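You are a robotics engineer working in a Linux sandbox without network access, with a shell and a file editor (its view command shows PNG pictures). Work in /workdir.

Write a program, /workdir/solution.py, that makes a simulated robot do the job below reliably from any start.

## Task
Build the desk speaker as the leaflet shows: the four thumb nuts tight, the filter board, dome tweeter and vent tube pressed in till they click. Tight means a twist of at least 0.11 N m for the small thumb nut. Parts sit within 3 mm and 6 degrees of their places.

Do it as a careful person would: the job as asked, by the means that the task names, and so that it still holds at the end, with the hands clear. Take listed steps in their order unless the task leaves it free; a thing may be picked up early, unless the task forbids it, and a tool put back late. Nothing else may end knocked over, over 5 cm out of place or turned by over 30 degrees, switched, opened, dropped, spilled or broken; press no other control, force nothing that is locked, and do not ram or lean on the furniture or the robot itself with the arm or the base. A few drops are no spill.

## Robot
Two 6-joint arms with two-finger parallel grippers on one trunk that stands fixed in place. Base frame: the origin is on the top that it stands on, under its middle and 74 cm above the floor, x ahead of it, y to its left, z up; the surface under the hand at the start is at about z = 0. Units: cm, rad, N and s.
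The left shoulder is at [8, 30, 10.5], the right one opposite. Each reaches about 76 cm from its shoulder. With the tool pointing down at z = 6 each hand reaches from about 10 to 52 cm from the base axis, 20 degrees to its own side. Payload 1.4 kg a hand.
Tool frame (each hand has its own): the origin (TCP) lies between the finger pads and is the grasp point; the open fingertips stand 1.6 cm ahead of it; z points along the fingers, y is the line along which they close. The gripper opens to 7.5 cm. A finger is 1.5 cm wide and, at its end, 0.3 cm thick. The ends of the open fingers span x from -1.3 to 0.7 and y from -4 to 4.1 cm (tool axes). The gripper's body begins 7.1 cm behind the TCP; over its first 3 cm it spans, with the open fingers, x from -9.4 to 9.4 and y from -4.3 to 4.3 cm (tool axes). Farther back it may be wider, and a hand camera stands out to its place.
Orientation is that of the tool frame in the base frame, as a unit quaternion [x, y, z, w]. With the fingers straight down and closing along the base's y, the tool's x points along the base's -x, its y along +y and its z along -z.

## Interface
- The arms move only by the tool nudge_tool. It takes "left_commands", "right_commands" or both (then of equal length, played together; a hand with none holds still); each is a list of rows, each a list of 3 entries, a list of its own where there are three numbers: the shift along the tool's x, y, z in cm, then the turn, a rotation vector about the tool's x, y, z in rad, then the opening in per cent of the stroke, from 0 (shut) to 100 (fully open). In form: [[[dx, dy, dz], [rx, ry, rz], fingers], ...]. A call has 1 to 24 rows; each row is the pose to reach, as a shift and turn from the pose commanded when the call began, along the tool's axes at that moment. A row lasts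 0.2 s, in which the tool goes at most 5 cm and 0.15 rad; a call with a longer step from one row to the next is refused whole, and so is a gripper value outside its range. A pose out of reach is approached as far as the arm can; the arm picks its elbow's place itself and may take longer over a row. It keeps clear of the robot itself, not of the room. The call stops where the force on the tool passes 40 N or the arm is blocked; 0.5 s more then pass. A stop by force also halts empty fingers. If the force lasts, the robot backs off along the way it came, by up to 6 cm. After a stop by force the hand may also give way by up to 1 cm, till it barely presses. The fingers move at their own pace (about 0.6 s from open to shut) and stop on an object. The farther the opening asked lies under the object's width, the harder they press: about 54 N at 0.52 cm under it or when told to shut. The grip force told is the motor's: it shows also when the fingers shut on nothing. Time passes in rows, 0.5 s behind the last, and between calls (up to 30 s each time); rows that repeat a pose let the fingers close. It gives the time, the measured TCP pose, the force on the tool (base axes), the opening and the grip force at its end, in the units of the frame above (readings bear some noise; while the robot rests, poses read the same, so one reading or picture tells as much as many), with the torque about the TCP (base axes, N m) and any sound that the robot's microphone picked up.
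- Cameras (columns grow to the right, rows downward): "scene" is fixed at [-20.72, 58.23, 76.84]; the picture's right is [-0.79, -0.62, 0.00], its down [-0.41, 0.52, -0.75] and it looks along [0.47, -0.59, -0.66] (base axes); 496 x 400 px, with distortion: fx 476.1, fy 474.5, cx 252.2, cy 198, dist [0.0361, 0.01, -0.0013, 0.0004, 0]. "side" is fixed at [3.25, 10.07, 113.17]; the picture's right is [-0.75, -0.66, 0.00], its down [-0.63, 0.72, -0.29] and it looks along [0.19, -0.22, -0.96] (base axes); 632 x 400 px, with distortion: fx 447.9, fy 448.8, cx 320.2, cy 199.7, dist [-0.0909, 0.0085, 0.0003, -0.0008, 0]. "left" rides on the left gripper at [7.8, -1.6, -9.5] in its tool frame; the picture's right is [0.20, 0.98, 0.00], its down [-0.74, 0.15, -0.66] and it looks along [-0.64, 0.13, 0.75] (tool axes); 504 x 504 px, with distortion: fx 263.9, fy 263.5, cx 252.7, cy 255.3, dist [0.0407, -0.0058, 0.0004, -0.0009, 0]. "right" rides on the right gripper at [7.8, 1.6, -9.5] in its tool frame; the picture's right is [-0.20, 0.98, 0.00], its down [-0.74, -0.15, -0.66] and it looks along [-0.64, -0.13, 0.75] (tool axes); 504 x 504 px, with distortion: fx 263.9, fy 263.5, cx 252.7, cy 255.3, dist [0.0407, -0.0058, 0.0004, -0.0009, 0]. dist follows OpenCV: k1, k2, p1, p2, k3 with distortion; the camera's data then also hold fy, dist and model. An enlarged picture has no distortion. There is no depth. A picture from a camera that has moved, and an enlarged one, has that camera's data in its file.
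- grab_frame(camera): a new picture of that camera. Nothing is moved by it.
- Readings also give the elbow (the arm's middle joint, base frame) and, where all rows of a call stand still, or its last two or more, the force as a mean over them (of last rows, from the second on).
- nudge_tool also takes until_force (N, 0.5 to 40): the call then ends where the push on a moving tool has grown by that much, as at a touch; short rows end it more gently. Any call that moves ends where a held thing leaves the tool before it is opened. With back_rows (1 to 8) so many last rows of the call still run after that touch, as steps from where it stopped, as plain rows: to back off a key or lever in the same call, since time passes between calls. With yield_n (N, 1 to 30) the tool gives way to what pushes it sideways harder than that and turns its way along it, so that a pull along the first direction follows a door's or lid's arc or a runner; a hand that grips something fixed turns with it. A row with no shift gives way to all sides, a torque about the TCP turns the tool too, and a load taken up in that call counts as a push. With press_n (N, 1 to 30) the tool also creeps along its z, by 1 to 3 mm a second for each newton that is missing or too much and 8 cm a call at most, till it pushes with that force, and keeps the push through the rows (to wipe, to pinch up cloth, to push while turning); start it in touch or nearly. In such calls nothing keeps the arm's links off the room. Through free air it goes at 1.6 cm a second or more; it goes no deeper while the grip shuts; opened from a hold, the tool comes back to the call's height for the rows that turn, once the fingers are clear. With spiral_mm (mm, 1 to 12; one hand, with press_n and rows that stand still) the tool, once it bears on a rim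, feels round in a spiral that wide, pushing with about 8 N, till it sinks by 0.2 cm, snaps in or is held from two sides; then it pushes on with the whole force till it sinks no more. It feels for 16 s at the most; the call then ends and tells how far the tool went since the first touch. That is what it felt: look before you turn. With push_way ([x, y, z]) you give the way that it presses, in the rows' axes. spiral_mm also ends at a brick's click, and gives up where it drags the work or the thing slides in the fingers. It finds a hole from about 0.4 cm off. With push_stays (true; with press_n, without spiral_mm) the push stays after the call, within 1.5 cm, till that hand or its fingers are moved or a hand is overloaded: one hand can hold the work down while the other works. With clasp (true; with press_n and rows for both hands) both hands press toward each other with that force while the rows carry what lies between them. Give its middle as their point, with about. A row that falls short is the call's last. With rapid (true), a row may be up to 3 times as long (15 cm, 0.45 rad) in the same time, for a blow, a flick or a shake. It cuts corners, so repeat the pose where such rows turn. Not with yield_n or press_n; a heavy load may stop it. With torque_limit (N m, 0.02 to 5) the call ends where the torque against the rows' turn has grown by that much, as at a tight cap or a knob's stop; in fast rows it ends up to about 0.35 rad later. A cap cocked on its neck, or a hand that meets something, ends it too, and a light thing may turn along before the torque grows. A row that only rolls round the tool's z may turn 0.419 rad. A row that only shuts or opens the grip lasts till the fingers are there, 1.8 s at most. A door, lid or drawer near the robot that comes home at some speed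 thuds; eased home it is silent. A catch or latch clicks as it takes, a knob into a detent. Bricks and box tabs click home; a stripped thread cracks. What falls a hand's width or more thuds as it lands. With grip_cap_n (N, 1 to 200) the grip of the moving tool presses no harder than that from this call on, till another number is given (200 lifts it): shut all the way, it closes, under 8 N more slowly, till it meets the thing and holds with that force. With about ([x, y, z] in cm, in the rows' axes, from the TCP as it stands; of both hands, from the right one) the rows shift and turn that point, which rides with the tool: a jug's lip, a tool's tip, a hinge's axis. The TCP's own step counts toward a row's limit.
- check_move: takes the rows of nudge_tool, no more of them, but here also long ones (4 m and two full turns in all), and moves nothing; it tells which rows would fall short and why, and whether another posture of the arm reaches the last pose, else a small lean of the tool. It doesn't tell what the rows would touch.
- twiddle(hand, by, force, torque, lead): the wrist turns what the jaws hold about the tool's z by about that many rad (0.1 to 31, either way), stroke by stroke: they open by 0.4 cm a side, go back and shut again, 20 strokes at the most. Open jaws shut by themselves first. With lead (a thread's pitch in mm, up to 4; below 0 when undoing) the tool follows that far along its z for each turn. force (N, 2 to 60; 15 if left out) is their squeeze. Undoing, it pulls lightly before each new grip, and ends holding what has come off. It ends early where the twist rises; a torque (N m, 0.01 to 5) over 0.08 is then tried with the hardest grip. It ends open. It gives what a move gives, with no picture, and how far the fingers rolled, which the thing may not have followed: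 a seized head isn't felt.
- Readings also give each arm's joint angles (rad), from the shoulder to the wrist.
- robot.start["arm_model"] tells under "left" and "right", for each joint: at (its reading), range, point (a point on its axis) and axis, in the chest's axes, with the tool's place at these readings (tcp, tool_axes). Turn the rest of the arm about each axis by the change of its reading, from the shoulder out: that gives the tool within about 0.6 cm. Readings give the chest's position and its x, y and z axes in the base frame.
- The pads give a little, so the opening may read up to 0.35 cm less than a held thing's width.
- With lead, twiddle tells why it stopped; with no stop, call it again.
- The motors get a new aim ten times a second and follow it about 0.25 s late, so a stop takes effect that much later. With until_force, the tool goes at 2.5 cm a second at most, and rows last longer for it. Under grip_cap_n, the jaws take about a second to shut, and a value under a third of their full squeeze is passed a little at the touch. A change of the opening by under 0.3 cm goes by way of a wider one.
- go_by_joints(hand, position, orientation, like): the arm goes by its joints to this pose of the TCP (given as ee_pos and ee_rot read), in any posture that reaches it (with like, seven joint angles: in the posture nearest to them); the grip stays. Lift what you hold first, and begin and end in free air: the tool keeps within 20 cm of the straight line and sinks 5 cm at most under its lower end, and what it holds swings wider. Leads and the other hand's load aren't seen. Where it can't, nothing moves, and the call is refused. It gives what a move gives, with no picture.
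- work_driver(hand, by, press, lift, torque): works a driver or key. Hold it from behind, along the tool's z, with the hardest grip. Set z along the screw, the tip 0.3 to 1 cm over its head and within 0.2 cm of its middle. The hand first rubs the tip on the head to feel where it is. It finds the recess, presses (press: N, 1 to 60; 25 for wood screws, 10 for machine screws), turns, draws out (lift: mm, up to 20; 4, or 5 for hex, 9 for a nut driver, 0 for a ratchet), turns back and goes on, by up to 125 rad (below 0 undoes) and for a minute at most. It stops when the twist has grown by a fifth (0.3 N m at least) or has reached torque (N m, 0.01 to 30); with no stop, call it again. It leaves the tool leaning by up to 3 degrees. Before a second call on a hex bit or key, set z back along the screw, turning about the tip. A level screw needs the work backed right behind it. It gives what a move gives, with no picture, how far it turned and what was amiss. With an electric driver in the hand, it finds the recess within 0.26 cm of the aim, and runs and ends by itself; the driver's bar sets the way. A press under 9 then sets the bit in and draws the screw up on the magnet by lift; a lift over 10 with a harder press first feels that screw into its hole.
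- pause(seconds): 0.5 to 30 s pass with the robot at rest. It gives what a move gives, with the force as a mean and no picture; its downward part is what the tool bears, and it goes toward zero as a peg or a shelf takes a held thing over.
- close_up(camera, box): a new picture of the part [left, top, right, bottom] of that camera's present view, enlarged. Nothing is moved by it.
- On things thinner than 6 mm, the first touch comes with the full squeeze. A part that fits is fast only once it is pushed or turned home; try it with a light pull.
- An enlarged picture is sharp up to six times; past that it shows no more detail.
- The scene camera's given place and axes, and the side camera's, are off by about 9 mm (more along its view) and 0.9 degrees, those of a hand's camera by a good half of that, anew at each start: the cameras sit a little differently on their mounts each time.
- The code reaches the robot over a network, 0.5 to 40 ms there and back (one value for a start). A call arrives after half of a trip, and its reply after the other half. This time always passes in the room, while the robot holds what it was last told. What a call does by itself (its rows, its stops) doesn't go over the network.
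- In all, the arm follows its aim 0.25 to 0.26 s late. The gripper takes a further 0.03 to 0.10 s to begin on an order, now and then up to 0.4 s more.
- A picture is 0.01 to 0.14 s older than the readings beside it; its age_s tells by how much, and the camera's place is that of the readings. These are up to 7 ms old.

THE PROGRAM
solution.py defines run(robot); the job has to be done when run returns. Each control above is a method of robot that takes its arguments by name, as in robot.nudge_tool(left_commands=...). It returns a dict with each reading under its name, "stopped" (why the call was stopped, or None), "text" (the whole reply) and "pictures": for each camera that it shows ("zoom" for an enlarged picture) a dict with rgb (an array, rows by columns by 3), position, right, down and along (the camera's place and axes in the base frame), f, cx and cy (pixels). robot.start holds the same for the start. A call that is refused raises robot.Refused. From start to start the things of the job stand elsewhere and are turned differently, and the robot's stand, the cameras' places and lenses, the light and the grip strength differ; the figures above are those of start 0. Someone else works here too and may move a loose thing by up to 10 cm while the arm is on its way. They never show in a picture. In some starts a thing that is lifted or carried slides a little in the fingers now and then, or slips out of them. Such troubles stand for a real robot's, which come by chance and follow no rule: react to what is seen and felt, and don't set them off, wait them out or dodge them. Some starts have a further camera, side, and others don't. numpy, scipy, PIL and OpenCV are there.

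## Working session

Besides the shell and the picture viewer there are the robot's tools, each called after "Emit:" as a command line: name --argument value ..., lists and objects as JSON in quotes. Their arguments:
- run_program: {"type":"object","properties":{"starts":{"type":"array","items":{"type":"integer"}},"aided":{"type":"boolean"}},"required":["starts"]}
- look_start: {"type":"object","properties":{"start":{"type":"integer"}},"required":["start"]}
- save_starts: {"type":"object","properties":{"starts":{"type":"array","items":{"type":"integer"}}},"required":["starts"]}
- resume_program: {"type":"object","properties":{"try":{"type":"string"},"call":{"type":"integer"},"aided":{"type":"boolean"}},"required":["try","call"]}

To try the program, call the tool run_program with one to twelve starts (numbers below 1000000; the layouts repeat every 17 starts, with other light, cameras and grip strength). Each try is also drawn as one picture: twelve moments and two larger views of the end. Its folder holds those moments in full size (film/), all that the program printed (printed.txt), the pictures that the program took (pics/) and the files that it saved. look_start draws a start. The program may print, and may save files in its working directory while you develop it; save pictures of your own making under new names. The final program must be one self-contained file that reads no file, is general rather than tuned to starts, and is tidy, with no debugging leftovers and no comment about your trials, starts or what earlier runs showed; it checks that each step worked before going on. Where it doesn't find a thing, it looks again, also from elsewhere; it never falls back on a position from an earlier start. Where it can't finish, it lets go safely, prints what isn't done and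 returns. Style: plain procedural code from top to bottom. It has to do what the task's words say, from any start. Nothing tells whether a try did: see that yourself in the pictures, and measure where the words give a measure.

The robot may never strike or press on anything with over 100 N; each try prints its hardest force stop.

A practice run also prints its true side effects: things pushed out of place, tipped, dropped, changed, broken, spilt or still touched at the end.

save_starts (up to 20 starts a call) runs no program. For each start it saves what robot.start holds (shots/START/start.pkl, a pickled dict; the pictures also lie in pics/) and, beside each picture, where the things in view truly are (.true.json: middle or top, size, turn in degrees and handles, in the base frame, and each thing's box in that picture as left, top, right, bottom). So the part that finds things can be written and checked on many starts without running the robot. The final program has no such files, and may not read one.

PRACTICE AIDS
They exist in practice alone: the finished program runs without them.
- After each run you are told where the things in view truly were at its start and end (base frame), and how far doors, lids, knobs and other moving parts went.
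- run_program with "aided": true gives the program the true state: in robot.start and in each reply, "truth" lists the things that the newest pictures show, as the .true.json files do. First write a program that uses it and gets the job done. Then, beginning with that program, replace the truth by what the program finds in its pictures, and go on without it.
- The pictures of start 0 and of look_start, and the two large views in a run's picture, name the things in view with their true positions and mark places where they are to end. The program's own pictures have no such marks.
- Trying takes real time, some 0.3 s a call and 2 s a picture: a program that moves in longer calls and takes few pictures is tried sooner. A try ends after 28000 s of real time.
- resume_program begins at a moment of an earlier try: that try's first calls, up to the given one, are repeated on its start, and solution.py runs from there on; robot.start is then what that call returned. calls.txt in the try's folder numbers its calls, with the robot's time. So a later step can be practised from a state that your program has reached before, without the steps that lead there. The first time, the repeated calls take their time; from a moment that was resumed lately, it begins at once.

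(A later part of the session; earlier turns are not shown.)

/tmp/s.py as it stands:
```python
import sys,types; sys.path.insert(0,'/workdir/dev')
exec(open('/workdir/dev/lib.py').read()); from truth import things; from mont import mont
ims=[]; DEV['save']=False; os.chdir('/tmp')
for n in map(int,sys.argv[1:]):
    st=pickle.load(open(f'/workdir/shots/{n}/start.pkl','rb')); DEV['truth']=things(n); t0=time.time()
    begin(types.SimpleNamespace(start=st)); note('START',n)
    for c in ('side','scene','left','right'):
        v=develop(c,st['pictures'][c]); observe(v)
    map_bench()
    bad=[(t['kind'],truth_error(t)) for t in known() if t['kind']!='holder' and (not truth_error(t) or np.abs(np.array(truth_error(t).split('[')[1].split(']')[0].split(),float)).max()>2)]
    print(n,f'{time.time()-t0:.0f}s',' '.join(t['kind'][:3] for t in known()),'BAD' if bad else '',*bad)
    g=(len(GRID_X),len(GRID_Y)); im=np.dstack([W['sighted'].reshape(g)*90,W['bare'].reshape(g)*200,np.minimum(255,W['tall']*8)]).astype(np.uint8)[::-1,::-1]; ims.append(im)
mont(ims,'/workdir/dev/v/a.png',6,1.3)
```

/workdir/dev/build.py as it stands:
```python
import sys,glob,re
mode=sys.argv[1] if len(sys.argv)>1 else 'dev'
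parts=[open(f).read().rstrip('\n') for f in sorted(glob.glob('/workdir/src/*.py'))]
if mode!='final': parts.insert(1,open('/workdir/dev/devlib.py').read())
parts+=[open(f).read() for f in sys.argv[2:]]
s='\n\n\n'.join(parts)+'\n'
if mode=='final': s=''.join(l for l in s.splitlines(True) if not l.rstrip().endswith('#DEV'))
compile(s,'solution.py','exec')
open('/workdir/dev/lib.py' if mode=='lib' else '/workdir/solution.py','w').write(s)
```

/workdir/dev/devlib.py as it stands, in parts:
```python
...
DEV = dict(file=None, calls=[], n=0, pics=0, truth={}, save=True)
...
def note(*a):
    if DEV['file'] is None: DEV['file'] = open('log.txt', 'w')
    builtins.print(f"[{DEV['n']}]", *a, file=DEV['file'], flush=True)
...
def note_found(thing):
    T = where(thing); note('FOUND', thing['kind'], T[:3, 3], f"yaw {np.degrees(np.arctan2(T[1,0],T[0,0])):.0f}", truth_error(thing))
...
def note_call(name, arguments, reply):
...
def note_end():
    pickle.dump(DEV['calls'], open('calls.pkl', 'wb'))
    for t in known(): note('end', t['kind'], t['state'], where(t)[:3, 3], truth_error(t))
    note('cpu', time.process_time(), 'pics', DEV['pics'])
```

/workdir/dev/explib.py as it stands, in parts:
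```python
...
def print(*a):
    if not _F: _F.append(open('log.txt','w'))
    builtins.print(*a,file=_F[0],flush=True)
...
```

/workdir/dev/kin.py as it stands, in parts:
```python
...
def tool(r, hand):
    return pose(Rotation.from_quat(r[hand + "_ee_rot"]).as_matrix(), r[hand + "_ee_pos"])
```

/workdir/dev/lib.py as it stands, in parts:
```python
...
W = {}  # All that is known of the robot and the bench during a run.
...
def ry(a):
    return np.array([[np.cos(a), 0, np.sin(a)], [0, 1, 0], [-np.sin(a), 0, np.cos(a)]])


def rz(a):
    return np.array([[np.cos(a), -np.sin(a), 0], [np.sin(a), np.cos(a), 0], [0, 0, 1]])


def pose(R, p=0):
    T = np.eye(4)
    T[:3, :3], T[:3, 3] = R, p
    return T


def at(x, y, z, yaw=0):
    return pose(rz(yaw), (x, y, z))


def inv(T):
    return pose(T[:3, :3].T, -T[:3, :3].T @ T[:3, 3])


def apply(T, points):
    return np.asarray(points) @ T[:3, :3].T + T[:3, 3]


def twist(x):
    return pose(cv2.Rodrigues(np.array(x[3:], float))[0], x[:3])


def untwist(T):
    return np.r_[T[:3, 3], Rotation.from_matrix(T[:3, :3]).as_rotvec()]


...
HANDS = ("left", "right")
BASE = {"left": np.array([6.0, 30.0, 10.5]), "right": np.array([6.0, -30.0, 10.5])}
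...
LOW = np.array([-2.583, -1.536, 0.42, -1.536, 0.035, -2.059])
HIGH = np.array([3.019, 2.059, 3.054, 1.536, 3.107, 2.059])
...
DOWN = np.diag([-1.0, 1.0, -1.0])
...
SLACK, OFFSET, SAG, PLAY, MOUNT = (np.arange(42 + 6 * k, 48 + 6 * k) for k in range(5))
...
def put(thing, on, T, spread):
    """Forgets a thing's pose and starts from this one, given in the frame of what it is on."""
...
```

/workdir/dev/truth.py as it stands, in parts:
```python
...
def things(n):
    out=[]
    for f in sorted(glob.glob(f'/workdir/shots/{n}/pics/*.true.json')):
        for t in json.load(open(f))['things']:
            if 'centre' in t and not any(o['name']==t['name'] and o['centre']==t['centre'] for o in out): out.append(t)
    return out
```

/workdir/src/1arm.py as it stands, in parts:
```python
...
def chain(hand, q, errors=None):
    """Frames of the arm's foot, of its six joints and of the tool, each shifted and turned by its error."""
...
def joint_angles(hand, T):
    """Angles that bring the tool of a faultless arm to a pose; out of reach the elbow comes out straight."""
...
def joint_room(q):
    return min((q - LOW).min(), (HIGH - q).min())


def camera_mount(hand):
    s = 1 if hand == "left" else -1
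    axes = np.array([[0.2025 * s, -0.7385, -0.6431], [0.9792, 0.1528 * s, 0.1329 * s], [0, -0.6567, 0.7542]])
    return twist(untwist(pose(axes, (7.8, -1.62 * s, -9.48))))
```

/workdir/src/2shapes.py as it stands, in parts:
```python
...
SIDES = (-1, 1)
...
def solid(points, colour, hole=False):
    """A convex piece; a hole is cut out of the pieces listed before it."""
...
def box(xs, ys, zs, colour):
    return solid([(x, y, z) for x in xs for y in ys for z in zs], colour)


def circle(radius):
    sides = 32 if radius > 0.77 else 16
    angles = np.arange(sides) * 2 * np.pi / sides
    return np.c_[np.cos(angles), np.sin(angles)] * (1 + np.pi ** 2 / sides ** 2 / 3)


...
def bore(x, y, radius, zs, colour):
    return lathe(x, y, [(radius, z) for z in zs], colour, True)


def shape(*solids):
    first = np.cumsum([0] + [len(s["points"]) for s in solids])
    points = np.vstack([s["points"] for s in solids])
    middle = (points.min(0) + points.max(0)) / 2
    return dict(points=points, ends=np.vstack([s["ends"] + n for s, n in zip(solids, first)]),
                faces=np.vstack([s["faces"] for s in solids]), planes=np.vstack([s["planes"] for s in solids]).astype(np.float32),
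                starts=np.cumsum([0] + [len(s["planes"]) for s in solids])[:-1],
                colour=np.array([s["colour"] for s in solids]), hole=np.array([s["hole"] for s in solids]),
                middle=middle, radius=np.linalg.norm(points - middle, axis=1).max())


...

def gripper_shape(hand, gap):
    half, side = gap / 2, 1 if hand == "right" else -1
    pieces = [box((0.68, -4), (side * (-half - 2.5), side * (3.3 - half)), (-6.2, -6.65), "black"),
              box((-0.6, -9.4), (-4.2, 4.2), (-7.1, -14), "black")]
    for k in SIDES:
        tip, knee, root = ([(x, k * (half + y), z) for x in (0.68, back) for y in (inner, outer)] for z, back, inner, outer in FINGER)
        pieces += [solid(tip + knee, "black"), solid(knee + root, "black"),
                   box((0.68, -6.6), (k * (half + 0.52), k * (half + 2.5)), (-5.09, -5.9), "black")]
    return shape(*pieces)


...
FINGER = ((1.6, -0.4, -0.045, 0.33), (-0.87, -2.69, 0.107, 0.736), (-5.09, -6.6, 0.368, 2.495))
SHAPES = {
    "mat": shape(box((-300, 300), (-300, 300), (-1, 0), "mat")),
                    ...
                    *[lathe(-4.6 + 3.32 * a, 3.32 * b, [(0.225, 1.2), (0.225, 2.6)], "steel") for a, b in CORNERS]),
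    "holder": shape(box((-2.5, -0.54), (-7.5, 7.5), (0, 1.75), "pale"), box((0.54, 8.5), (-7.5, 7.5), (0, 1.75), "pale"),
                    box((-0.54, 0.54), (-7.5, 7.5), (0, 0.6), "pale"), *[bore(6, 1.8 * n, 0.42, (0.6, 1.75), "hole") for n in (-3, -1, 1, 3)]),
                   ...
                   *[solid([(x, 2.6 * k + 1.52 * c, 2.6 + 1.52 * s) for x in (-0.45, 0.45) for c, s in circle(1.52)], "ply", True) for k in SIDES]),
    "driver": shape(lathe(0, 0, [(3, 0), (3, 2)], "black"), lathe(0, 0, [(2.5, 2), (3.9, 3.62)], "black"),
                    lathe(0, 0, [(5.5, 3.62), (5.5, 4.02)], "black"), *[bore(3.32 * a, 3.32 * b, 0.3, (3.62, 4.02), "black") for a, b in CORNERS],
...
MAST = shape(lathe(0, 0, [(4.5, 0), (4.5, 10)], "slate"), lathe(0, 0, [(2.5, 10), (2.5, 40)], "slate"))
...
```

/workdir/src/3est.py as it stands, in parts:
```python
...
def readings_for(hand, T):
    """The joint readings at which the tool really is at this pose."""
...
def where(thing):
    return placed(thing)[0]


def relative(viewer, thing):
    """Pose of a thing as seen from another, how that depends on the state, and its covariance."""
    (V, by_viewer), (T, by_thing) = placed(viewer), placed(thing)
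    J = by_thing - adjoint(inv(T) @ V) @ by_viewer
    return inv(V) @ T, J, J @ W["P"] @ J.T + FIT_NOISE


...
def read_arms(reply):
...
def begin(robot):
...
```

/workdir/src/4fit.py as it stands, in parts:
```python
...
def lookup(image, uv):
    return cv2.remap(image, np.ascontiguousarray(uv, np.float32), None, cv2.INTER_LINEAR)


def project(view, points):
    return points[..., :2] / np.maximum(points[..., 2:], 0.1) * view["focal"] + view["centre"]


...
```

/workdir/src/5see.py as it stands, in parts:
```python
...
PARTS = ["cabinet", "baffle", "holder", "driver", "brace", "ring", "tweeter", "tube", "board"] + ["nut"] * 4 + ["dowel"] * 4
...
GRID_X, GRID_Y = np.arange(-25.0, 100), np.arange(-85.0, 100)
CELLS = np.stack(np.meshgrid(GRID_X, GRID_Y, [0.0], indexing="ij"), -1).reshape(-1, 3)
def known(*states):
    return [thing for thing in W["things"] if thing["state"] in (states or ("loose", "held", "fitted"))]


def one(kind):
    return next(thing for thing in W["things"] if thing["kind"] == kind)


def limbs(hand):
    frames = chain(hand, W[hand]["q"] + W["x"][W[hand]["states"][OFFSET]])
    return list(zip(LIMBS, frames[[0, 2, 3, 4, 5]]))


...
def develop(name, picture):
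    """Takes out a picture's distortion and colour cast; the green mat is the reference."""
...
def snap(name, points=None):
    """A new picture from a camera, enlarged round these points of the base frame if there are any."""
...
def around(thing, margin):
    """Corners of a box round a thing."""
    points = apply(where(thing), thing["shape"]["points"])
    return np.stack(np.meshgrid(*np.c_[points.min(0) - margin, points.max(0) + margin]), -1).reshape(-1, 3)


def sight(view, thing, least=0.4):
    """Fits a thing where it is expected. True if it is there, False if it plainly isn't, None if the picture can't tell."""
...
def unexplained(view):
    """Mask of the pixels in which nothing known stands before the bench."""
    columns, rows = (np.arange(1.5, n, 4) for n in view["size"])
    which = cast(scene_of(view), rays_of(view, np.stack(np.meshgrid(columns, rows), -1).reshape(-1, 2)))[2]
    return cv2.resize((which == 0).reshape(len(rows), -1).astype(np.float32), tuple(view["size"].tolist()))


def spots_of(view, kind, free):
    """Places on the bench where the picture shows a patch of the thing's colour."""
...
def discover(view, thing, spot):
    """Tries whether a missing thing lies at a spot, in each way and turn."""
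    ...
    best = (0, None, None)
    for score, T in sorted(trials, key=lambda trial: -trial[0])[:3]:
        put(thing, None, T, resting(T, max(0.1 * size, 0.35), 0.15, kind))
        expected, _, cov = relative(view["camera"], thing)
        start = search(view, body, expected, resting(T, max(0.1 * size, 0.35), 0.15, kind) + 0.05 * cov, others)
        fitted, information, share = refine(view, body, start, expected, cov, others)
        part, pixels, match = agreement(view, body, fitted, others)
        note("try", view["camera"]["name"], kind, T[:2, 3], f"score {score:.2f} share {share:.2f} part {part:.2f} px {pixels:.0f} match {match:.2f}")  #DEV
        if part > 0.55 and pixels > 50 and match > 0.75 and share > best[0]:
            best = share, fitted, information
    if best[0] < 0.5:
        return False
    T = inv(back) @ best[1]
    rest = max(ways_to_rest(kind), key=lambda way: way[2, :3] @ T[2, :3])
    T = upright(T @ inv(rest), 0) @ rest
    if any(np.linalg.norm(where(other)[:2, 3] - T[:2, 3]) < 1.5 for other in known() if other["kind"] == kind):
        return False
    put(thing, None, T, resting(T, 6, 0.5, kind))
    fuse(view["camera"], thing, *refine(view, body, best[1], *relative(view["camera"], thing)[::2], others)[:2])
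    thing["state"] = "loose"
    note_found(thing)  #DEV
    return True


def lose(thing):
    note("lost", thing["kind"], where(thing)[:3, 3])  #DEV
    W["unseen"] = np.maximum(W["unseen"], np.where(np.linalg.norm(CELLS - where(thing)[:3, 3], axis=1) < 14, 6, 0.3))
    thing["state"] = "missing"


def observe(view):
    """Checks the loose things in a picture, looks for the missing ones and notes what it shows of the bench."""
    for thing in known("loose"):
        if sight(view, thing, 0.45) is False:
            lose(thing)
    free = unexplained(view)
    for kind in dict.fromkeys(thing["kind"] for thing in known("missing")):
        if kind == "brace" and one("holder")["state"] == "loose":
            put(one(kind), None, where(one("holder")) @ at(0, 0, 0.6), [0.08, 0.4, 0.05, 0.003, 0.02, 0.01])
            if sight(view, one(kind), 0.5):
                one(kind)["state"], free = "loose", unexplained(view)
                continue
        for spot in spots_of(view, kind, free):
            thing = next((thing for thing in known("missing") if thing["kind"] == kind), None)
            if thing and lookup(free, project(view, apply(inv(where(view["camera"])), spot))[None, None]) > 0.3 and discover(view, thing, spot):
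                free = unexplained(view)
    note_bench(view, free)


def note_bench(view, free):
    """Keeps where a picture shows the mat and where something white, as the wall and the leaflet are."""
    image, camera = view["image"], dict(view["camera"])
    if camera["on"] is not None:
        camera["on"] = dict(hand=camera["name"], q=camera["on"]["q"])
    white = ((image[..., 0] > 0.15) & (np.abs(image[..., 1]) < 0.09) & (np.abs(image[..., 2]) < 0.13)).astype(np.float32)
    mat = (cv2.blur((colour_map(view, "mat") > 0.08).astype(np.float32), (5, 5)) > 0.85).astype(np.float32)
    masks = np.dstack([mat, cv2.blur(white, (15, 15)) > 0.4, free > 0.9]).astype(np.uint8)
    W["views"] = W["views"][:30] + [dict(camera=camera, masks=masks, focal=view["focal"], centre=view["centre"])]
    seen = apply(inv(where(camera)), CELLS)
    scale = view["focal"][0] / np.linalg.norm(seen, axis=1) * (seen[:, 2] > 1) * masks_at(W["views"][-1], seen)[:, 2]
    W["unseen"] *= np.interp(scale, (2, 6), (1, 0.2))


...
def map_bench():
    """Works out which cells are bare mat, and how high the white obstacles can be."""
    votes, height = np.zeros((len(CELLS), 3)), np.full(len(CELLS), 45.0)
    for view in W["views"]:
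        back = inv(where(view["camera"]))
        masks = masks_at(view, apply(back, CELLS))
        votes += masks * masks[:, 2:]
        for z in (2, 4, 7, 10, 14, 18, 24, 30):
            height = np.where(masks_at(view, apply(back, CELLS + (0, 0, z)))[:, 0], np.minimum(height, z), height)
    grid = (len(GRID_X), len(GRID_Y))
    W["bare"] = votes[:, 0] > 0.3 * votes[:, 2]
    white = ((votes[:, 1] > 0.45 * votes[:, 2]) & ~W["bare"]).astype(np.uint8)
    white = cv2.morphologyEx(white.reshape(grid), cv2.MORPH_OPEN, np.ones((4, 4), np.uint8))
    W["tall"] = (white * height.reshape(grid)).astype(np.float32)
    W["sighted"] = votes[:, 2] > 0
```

View /workdir/dev/v/a.png

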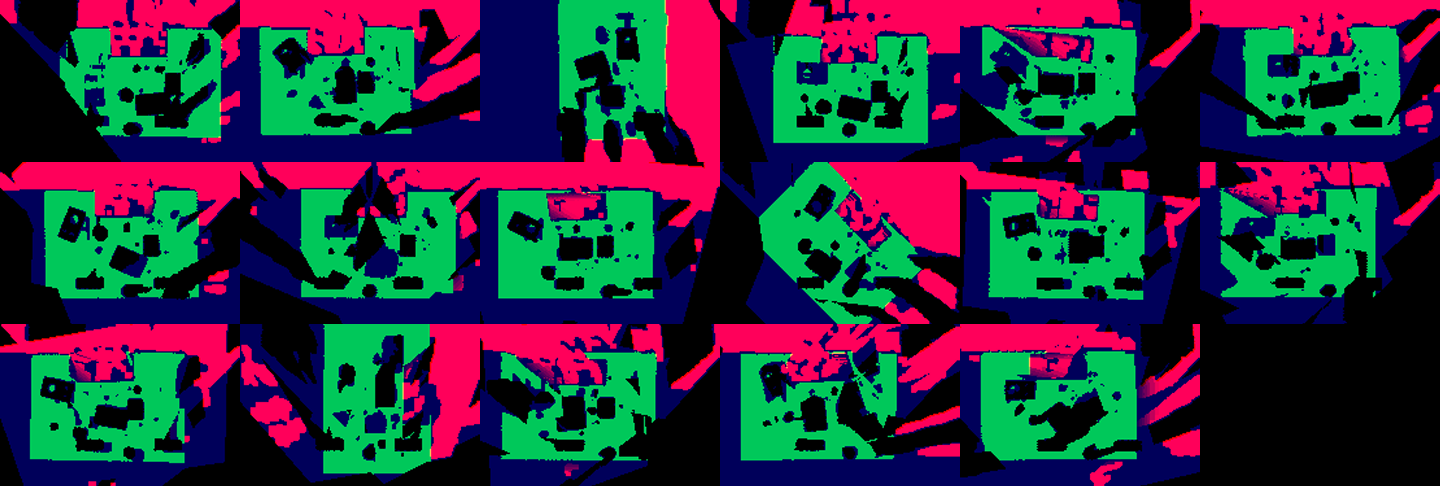

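```bash
cd /workdir && awk '/START/{p=($3==0||$3==10||$3==12); n=0} p&&n<4{print; if(/FOUND/)n++}' /tmp/log.txt | cut -c5-130 | grep -B1 FOUND | grep -v '^--'
```

```text
try side cabinet [ 17.91 -11.06] score -1.34 share 0.86 part 1.00 px 5583 match 1.00
FOUND cabinet [ 18.34 -11.67  -0.  ] yaw 95 err [-0.57  1.12 -0.  ] tilt 0
try side holder [ 34.74 -24.26] score -1.08 share 0.64 part 0.98 px 2182 match 1.00
FOUND holder [ 34.46 -30.14  -0.  ] yaw 90 
try side driver [24.46  8.75] score -0.55 share 0.86 part 1.00 px 1569 match 0.88
FOUND driver [24.58  8.5   0.  ] yaw 56 err [-0.42  1.1   0.  ] tilt 0
try side ring [  4.31 -41.34] score -1.16 share 0.50 part 0.79 px 288 match 0.89
FOUND ring [  4.14 -41.34   0.  ] yaw -1 err [-49.96   5.96   0.  ] tilt 0
try side cabinet [29.91  8.91] score -1.21 share 0.40 part 1.00 px 5617 match 0.88
FOUND cabinet [34.27 13.81  0.  ] yaw 1 err [ 0.07 -0.29  0.  ] tilt 0
try side baffle [47.92 58.89] score -1.67 share 0.11 part 1.00 px 3858 match 0.84
FOUND baffle [50.8  59.18  0.84] yaw -78 err [ 0.08 -0.23 -0.36] tilt 0
try side holder [34.74 -0.37] score -0.94 share 0.64 part 0.92 px 2297 match 1.00
FOUND holder [34.71 -1.75  0.  ] yaw 90 
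try side driver [28.64 46.64] score -0.44 share 0.86 part 1.00 px 1469 match 0.89
FOUND driver [28.71 46.41  0.  ] yaw 39 err [-0.19 -0.39  0.  ] tilt 0
try side cabinet [27.   17.83] score -1.11 share 0.71 part 0.96 px 4950 match 0.99
FOUND cabinet [27.25 18.67  0.  ] yaw -100 err [-1.35 -0.93  0.  ] tilt 0
try side baffle [48.   60.85] score -1.66 share 0.45 part 1.00 px 3133 match 0.89
FOUND baffle [48.35 60.78  0.67] yaw -104 err [-1.06 -0.81 -0.53] tilt 0
try side holder [34.06 -1.06] score -1.11 share 0.59 part 1.00 px 2234 match 1.00
FOUND holder [33.19 -2.07  0.  ] yaw 90 
try side driver [14.07 42.07] score -0.51 share 0.86 part 0.76 px 1057 match 0.89
FOUND driver [14.04 41.97  0.  ] yaw 9 err [-1.36 -0.63  0.  ] tilt 0
```

```bash
cd /workdir && python3 - <<'E'
s=open('src/2shapes.py').read()
a=s.index('    "holder": shape('); b=s.index('    "driver": shape(')
s=s[:a]+'''    "holder": shape(*HOLDER, *brace_pieces(0.6)),
    "empty holder": shape(*HOLDER),
    "brace": shape(*brace_pieces(0)),
'''+s[b:]
s=s.replace('''def gripper_shape''','''def brace_pieces(z):
    windows = [[(x, 2.6 * k + 1.52 * c, z + 2.6 + 1.52 * s) for x in (-0.45, 0.45) for c, s in circle(1.52)] for k in SIDES]
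    return [box((-0.45, 0.45), (-5.75, 5.75), (z, z + 5.9), "ply")] + [solid(window, "ply", True) for window in windows]


def gripper_shape''').replace('''SHAPES = {''','''HOLDER = [box((-2.5, -0.54), (-7.5, 7.5), (0, 1.75), "pale"), box((0.54, 8.5), (-7.5, 7.5), (0, 1.75), "pale"),
          box((-0.54, 0.54), (-7.5, 7.5), (0, 0.6), "pale")] + [bore(6, 1.8 * n, 0.42, (0.6, 1.75), "hole") for n in (-3, -1, 1, 3)]
SHAPES = {''')
s=s.replace('''                middle=middle,''','''                lids=np.concatenate([s["hole"] & (np.abs(s["planes"][:, 2]) > 0.999) for s in solids]),
                middle=middle,''')
open('src/2shapes.py','w').write(s)
s=open('src/5see.py').read()
a=s.index('def observe'); b=s.index('def note_bench')
s=s[:a]+'''def doubt(viewer, thing):
    """By how many cm a thing may be off, as seen from a camera or hand."""
    return np.sqrt(np.trace(relative(viewer, thing)[2][:3, :3]))


def observe(view, kinds=PARTS):
    """Checks the loose things in a picture, looks for the missing ones and notes what it shows of the bench."""
    for thing in known("loose"):
        unsure = doubt(view["camera"], thing)
        if thing["kind"] in kinds and unsure < 0.7 * thing["shape"]["radius"] and sight(view, thing, 0.45) is False and unsure < 1:
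            lose(thing)
    free, back = unexplained(view), inv(where(view["camera"]))
    for kind in dict.fromkeys(thing["kind"] for thing in known("missing") if thing["kind"] in kinds):
        if kind == "brace" and one("holder")["state"] == "missing":
            continue
        for spot in spots_of(view, kind, free):
            thing = next((thing for thing in known("missing") if thing["kind"] == kind), None)
            if thing and lookup(free, project(view, apply(back, spot))[None, None]) > 0.3 and discover(view, thing, spot):
                free = unexplained(view)
    note_bench(view, free)


'''+s[b:]
s=s.replace('''    if any(np.linalg.norm(where(other)[:2, 3] - T[:2, 3]) < 1.5 for other in known() if other["kind"] == kind):
        return False
''','''    for other in known():
        if other["kind"] == kind and np.linalg.norm(where(other)[:3, 3] - T[:3, 3]) < 1 + 3 * doubt(view["camera"], other):
            return False
''').replace('''    note_found(thing)  #DEV
''','''    note_found(thing)  #DEV
    if kind == "holder" and one("brace")["state"] == "missing":
        thing["shape"], one("brace")["state"] = SHAPES["empty holder"], "loose"
        put(one("brace"), thing, at(0, 0, 0.6), [0.06, 0.4, 0.05, 0.003, 0.02, 0.01])
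''').replace('''        if part > 0.55 and pixels > 50 and match > 0.75 and share > best[0]:''','''        change = untwist(inv(expected) @ fitted)
        if part > 0.55 and pixels > 50 and match > 0.75 and share > best[0] and change @ np.linalg.solve(cov, change) < 30:''')
a=s.index('    white = ((votes'); b=s.index('    W["sighted"]')
s=s[:a]+'''    white = ((votes[:, 1] > 0.45 * votes[:, 2]) & ~W["bare"]).astype(np.uint8).reshape(grid)
    white = cv2.morphologyEx(cv2.morphologyEx(white, cv2.MORPH_OPEN, np.ones((3, 3))), cv2.MORPH_CLOSE, np.ones((15, 15)))
    tall = cv2.morphologyEx((white * (~W["bare"] * height).reshape(grid)).astype(np.float32), cv2.MORPH_OPEN, np.ones((5, 5)))
    W["tall"] = cv2.dilate(tall, np.ones((11, 11)))
    W["to tall"] = cv2.distanceTransform((tall < 5).astype(np.uint8), cv2.DIST_L2, 5) - 0.5
'''+s[b:]
s=s.replace('''    W["unseen"] *= np.interp(scale, (2, 6), (1, 0.2))''','''    if camera["on"] is not None:
        W["unseen"] *= np.interp(scale, (2, 6), (1, 0.2))
    map_bench()''')
open('src/5see.py','w').write(s)
E
cat > src/6move.py <<'E'
# ---------------------------------------------------------------- moving without hitting anything

STROKE = 7.5
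# Lift of the forearm and fold of the arm, in rad, that a path may take to get over things.
DETOURS = [(0, 0), (0.1, 0.06), (0.2, 0.12), (0.1, 0.3), (0.35, 0.2), (0.25, 0.45), (0.55, 0.35), (0.4, 0.7), (0.75, 0.6)]


def call(name, **arguments):
    reply = getattr(W["robot"], name)(**arguments)
    if "left_ee_pos" in reply:
        read_arms(reply)
    note_call(name, arguments, reply)  #DEV
    return reply


def hand_points(hand, gap):
    """Points on the fingers, the gripper's body and its camera, each with the room that it needs."""
    points, sections = [], np.array(FINGER)
    for z in (1.6, 1.1, 0.5, -0.2, -0.9, -1.8, -2.8, -3.9, -5.1, -6.6):
        back, inner, outer = (np.interp(-z, -sections[:, 0], column) for column in sections.T[1:])
        points += [(x, k * (gap / 2 + y), z, 0.17 - 0.06 * z) for x in np.linspace(0.68, back, 2 + int(0.7 - back))
                   for y in (inner, outer) for k in SIDES]
    points += [(x, y, z, 0.8) for x in np.linspace(-9.4, 5, 8) for y in (-4.2, -1.4, 1.4, 4.2) for z in (-7.1, -12) if x < 0 or abs(y) < 2 or z < -8]
    housing = apply(camera_mount(hand), [(x, y, z) for x in (-2.2, 0, 2.2) for y in (-2.2, 0, 2.2) for z in (0, -2.5)])
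    return np.vstack([points, np.c_[housing, np.full(len(housing), 0.8)]])


def edge_points(body, T, room):
    """Points along the edges of a body, thinned out, each with the room that it needs."""
    a, b = body["points"][body["ends"][:, 0]], body["points"][body["ends"][:, 1]]
    points = np.vstack([a + (b - a) * share for share in np.linspace(0, 1, 16)])
    points = points[np.unique(np.round(points / min(1.5, body["radius"] / 3)), axis=0, return_index=True)[1]]
    return np.c_[apply(T, points), np.full(len(points), room)]


def arm_points(frames):
    """Balls along the upper arm, the forearm and the wrist."""
    balls = [(2, (0, 0, 15)), (3, (0, 0, 0)), (3, (4, 0, 6)), (3, (14, 0, 6)), (4, (0, 0, 0)), (5, (0, 0, 0)), (6, (0, 0, -4))]
    return np.array([(*apply(frames[k], point), 5.0) for k, point in balls])


def obstacles(hand, skip=None):
    other = HANDS[hand == "left"]
    bodies = [(MAST, np.eye(4))] + limbs(other) + limbs(hand)[:1]
    return bodies + [(thing["shape"], where(thing)) for thing in [W[other]] + known() if thing is not skip and thing.get("on") is not W[hand]]


def on_grid(field, points):
    cell = np.clip(np.round(points[:, :2] - CELLS[0, :2]).astype(int), 0, (len(GRID_X) - 1, len(GRID_Y) - 1))
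    return field.reshape(len(GRID_X), -1)[cell[:, 0], cell[:, 1]]


def distances(points, bodies, limit=7.0):
    """From each point to the nearest body or tall obstacle."""
    nearest = np.minimum(limit, np.maximum(on_grid(W["to tall"], points), points[:, 2] - on_grid(W["tall"], points)))
    for body, T in bodies:
        local = (points[:, :3] - T[:3, 3]) @ T[:3, :3]
        near = np.nonzero(np.linalg.norm(local - body["middle"], axis=1) < body["radius"] + limit)[0]
        if len(near):
            d = local[near].astype(np.float32) @ body["planes"][:, :3].T + np.where(body["lids"], -1e3, body["planes"][:, 3])
            d = np.maximum.reduceat(d, body["starts"], axis=1)
            for h in np.nonzero(body["hole"])[0]:
                d[:, :h] = np.maximum(d[:, :h], -d[:, h:h + 1])
            nearest[near] = np.minimum(nearest[near], d[:, ~body["hole"]].min(1))
    return nearest


def clearance(hand, qs, points, bodies, tools=None):
    """For each posture, how much more room than it needs the arm has; points ride with the tool."""
    chains = [chain(hand, q + W["x"][W[hand]["states"][OFFSET]]) for q in qs]
    tools = [frames[-1] for frames in chains] if tools is None else tools
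    riding = np.vstack([np.c_[apply(T, points[:, :3]), points[:, 3]] for T in tools])
    balls = np.vstack([arm_points(frames) for frames in chains])
    return np.minimum(*((np.minimum(distances(p, bodies, limit), p[:, 2]) - p[:, 3]).reshape(len(qs), -1).min(1) for p, limit in ((riding, 3.0), (balls, 7.0))))


def riding_points(hand):
    arm = W[hand]
    points = hand_points(hand, max(arm["gap"], arm["opening"]))
    return np.vstack([points, edge_points(arm["load"]["shape"], relative(arm, arm["load"])[0], 0.2)]) if arm["load"] else points


def route(hand, goal):
    """A clear path of joint readings from where the arm is to a goal, or None."""
    start, points, bodies = W[hand]["q"], riding_points(hand), obstacles(hand)
    ends = np.minimum(1.0, clearance(hand, [start, goal], points, bodies)) - 0.15
    detours = [np.array([0, -fold, fold - lift, lift * 0.8, 0, 0]) for lift, fold in DETOURS]
    pairs = [(d, d) for d in detours] + [pair for d in detours[2:] for pair in ((d, detours[0]), (detours[0], d))]
    pairs += [detours[k] + W["rng"].normal(0, 0.25, (2, 6)) for k in W["rng"].integers(2, len(detours), 40)]
    for first, second in pairs:
        corners = np.clip([start, start + first, goal + second, goal], np.minimum(LOW + 0.03, start), np.maximum(HIGH - 0.03, start))
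        marks = np.r_[0, np.cumsum(np.abs(np.diff(corners, axis=0)) @ (45, 45, 35, 22, 18, 12) + 1e-3)]
        along = np.linspace(0, marks[-1], 3 + int(marks[-1] / 2.5))
        path = np.array([np.interp(along, marks, column) for column in corners.T]).T
        needed = np.minimum(1.0, np.minimum(ends[0] + 0.12 * along, ends[1] + 0.12 * (marks[-1] - along)))
        if all(np.all(clearance(hand, path[k::4], points, bodies) >= needed[k::4]) for k in (2, 0, 1, 3) if k < len(path)):
            return path
    return None


def nudge(hand, poses, **options):
    """One call that takes the tool, as the arm reads it, through these poses."""
    back, fingers = inv(chain(hand, W[hand]["q"])[-1]), min(100.0, 100 * W[hand]["opening"] / STROKE)
    rows = [[step[:3].tolist(), step[3:].tolist(), fingers] for step in (untwist(back @ T) for T in poses)]
    return call("nudge_tool", **{hand + "_commands": rows}, **options)


def follow(hand, path):
    """Runs along a path, easing in and out. False if the arm was stopped."""
    tools = [chain(hand, q)[-1] for q in path]
    pace = (2.5, 0.09) if W[hand]["load"] else (3.8, 0.11)
    steps = [untwist(inv(a) @ b) for a, b in zip(tools, tools[1:])]
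    marks = np.r_[0, np.cumsum([max(np.linalg.norm(s[:3]) / pace[0], np.linalg.norm(s[3:]) / pace[1], 1e-6) for s in steps])]
    for part in np.array_split(np.linspace(0, marks[-1], 601), 1 + int(marks[-1] / 19)):
        count = 3 + int(part[-1] - part[0])
        speed = np.minimum(1, np.minimum(np.arange(count) + 1, count - np.arange(count)) / 2)
        along = part[0] + (part[-1] - part[0]) * np.cumsum(speed) / speed.sum()
        qs = np.array([np.interp(along, marks, column) for column in path.T]).T
        if nudge(hand, [chain(hand, q)[-1] for q in qs])["stopped"]:
            return False
    return True


def travel(hand, goal):
    """Takes the arm through free air to these joint readings."""
    if np.abs(goal - W[hand]["q"]).max() < 0.01:
        return True
    path = route(hand, goal)
    note("travel", hand, goal, "no route" if path is None else len(path))  #DEV
    return path is not None and follow(hand, path)


def shift(hand, T, step=1.0, rest=0, **options):
    """Moves the tool straight to where it really is at this pose, by so many cm a row."""
    start = chain(hand, W[hand]["q"])[-1]
    way = untwist(inv(start) @ chain(hand, readings_for(hand, T))[-1])
    count = min(24 - rest, 1 + int(max(np.linalg.norm(way[:3]) / step, np.linalg.norm(way[3:]) / 0.06)))
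    return nudge(hand, [start @ twist(way * min(1, (k + 1) / count)) for k in range(count + rest)], **options)


def rise(hand, height, step=0.8):
    """Lifts the tool straight up, as far as the arm's reach allows."""
    T = where(W[hand])
    while height > 0.3 and joint_room(readings_for(hand, at(0, 0, height) @ T)) < 0:
        height -= 0.3
    return shift(hand, at(0, 0, height) @ T, step)


def set_fingers(hand, opening, **options):
    W[hand]["opening"] = min(opening, STROKE)
    return nudge(hand, [chain(hand, W[hand]["q"])[-1]] * 2, **options)


def posture(hand, turn, reach, height, tilt, roll=0.0):
    """Joint readings for the tool at a turn about the shoulder, a reach from it and a height, tilted outward."""
    T = at(*BASE[hand][:2], 0, turn) @ pose(ry(-tilt) @ rz(roll) @ DOWN, (reach, 0, height))
    return joint_angles(hand, T) - W["x"][W[hand]["states"][OFFSET]]


def park(hand):
    """Lifts an arm out of the other's way."""
    outward = 1 if hand == "left" else -1
    for turn, reach in ((0.7, 30), (0.35, 30), (0, 30), (0, 36), (-0.2, 36), (-0.5, 36)):
        q = posture(hand, outward * turn, reach, 26, 0.6)
        if clearance(hand, [q], riding_points(hand), obstacles(hand))[0] > 1.5 and travel(hand, q):
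            return
E
cat > src/7survey.py <<'E'
# ---------------------------------------------------------------- getting to know the arms and the bench

LANDMARKS = ("cabinet", "baffle", "holder", "driver")
# Reach, height, tilt and roll of the tool when its camera scans the bench.
LOOKOUTS = [(30, 22, 0.4, 0), (24, 15, 0.05, 0), (36, 24, 0.5, 0), (46, 21, 0.55, 0), (17, 14, 0, 0)]
LOOKOUTS += [(reach, height, tilt, k * roll) for reach, height, tilt, roll in ((30, 15, 0.08, 1.9), (40, 18, 0.25, 1.3), (32, 20, 0.3, 0.9)) for k in SIDES]


def lookouts(hand, worth, points):
    """Clear postures for looking, best first by the worth of the points that come into view."""
    lens, found = dict(focal=264.0, centre=252.0), []
    for turn in np.arange(-1.8, 1.81, 0.3):
        for lookout in LOOKOUTS:
            q = posture(hand, turn, *lookout)
            if joint_room(q) > 0.03:
                seen = apply(inv(where(dict(W["cameras"][hand], on=dict(hand=hand, q=q)))), points)
                u, v = project(lens, seen).T
                shown = (seen[:, 2] > 5) & (u > 20) & (u < 484) & (v > 20) & (v < np.interp(np.abs(u - 270), (60, 110, 190), (330, 250, 310)))
                gain = worth[shown] @ np.interp(264 / np.linalg.norm(seen[shown], axis=1), (2.5, 6), (0, 1))
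                found.append((gain / (1 + 0.08 * np.abs(q - W[hand]["q"]).sum()), q))
    body, bodies = riding_points(hand), obstacles(hand)
    for gain, q in sorted(found, key=lambda entry: -entry[0]):
        under = apply(chain(hand, q)[-1], body[:, :3])
        if on_grid(W["sighted"] | (np.abs(CELLS[:, 1]) < 36) & (CELLS[:, 0] < 45), under).mean() > 0.6 and clearance(hand, [q], body, bodies)[0] > 1.8:
            yield gain, q


def scan(hand, worth, points, least, avoid=()):
    """Goes to the best lookout that can be reached and takes in what is seen from there."""
    for attempt, (gain, q) in zip(range(12), lookouts(hand, worth, points)):
        if gain < least:
            break
        if all(np.abs(q - other).max() > 0.5 for other in avoid) and travel(hand, q):
            note("scan", hand, gain)  #DEV
            observe(snap(hand))
            return True
    return False


def find_fingers(hand):
    """Learns how the camera sits on its mount from the fingers in its picture."""
    for opening in (7.4, 2.5):
        set_fingers(hand, opening)
        tips = [(x, y * (opening / 2 + 1.5), z) for x, z in ((0.7, 3), (0.7, -4), (-4, -3)) for y in SIDES]
        sight(snap(hand, apply(where(W[hand]), tips)), W[hand], 0.3)


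def calibrate():
    """Finds the big things, and learns each arm's faults by looking at them from several postures."""
    for name in W["cameras"]:
        if name not in HANDS:
            observe(develop(name, W["robot"].start["pictures"][name]), LANDMARKS)
    for hand in HANDS:
        note_bench(*(lambda view: (view, unexplained(view)))(develop(hand, W["robot"].start["pictures"][hand])))
    for hand in HANDS:
        travel(hand, posture(hand, 0, 28, 14, 0.05))
        find_fingers(hand)
        park(hand)
    for hand in HANDS:
        done = []
        for _ in range(3):
            marks = [thing for thing in known("loose") if thing["kind"] in LANDMARKS]
            points = np.vstack([around(thing, 0) for thing in marks] or [CELLS[::50]])
            if scan(hand, np.ones(len(points)), points, 0.5, done):
                done.append(W[hand]["q"])
        park(hand)


def survey(wanted):
    """Scans the bench where it has been seen least, until wanted() holds."""
    reach = np.min([np.linalg.norm(CELLS - BASE[hand], axis=1) for hand in HANDS], 0) < 80
    for least in (400, 60, 8):
        for hand in sorted(HANDS, key=lambda hand: -W["unseen"] @ (np.linalg.norm(CELLS - BASE[hand], axis=1) < 45) * W["bare"].mean()):
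            moved = False
            while not wanted():
                near_mat = cv2.dilate(W["bare"].reshape(len(GRID_X), -1).astype(np.uint8), np.ones((7, 7))).ravel() > 0
                worth = W["unseen"] * reach * np.where(near_mat, 1, 0.25 * ~W["sighted"]) * (W["to tall"].ravel() > 0)
                if not scan(hand, 5 * worth[::5], CELLS[::5], least):
                    break
                moved = True
            if moved:
                park(hand)
    return wanted()
E
cat > /tmp/m1.py <<'E'
def run(robot):
    begin(robot)
    try:
        calibrate()
        survey(lambda: not known("missing"))
    finally:
        note_end()
        g=(len(GRID_X),len(GRID_Y)); cv2.imwrite('map.png',np.dstack([W['sighted'].reshape(g)*90,W['bare'].reshape(g)*200,(W['to tall']<0)*np.minimum(255,W['tall']*8)]).astype(np.uint8)[::-1,::-1])
        print([t['kind'] for t in known('missing')], DEV['pics'], time.process_time())
E
python3 dev/build.py lib && sed -i "s/v=develop(c,st\['pictures'\]\[c\]); observe(v)/v=develop(c,st['pictures'][c]); observe(v,LANDMARKS if c not in HANDS else [])/; s/np.minimum(255,W\['tall'\]\*8)/(W['to tall']<0)*np.minimum(255,W['tall']*8)/" /tmp/s.py && python3 /tmp/s.py $(seq 0 16) && python3 dev/build.py dev /tmp/m1.py
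```

```text
0 5s cab baf hol dri bra 
1 4s cab baf hol bra 
2 2s cab baf hol bra BAD ('brace', 'err [ 2.04 -0.42 -0.05] tilt 0')
3 7s cab hol dri bra 
4 5s cab hol dri bra 
5 4s cab baf hol dri bra 
6 6s cab baf hol dri bra 
7 7s cab baf hol dri bra 
8 3s cab baf hol dri bra 
9 6s cab baf dri 
10 3s cab baf hol dri bra 
11 4s cab hol dri bra 
12 3s cab baf hol dri bra 
13 4s cab baf hol dri bra 
14 5s cab hol bra 
15 5s cab baf dri 
16 5s cab baf dri 
```

```bash
cd /workdir; ls; wc -l src/*.py dev/*.py; cat /tmp/m1.py
```

```text
dev
pics
runs
shots
solution.py
src
start0
    58 src/0head.py
    47 src/1arm.py
   134 src/2shapes.py
   118 src/3est.py
   182 src/4fit.py
   237 src/5see.py
   166 src/6move.py
    83 src/7survey.py
    51 dev/all.py
     9 dev/build.py
    17 dev/data.py
    41 dev/devlib.py
    39 dev/e1.py
    43 dev/e2.py
    36 dev/e3.py
   113 dev/est.py
    63 dev/explib.py
    54 dev/kin.py
  1083 dev/lib.py
    70 dev/mod.py
    17 dev/mont.py
     8 dev/truth.py
   240 dev/vis.py
  2909 total
def run(robot):
    begin(robot)
    try:
        calibrate()
        survey(lambda: not known("missing"))
    finally:
        note_end()
        g=(len(GRID_X),len(GRID_Y)); cv2.imwrite('map.png',np.dstack([W['sighted'].reshape(g)*90,W['bare'].reshape(g)*200,(W['to tall']<0)*np.minimum(255,W['tall']*8)]).astype(np.uint8)[::-1,::-1])
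        print([t['kind'] for t in known('missing')], DEV['pics'], time.process_time())
```

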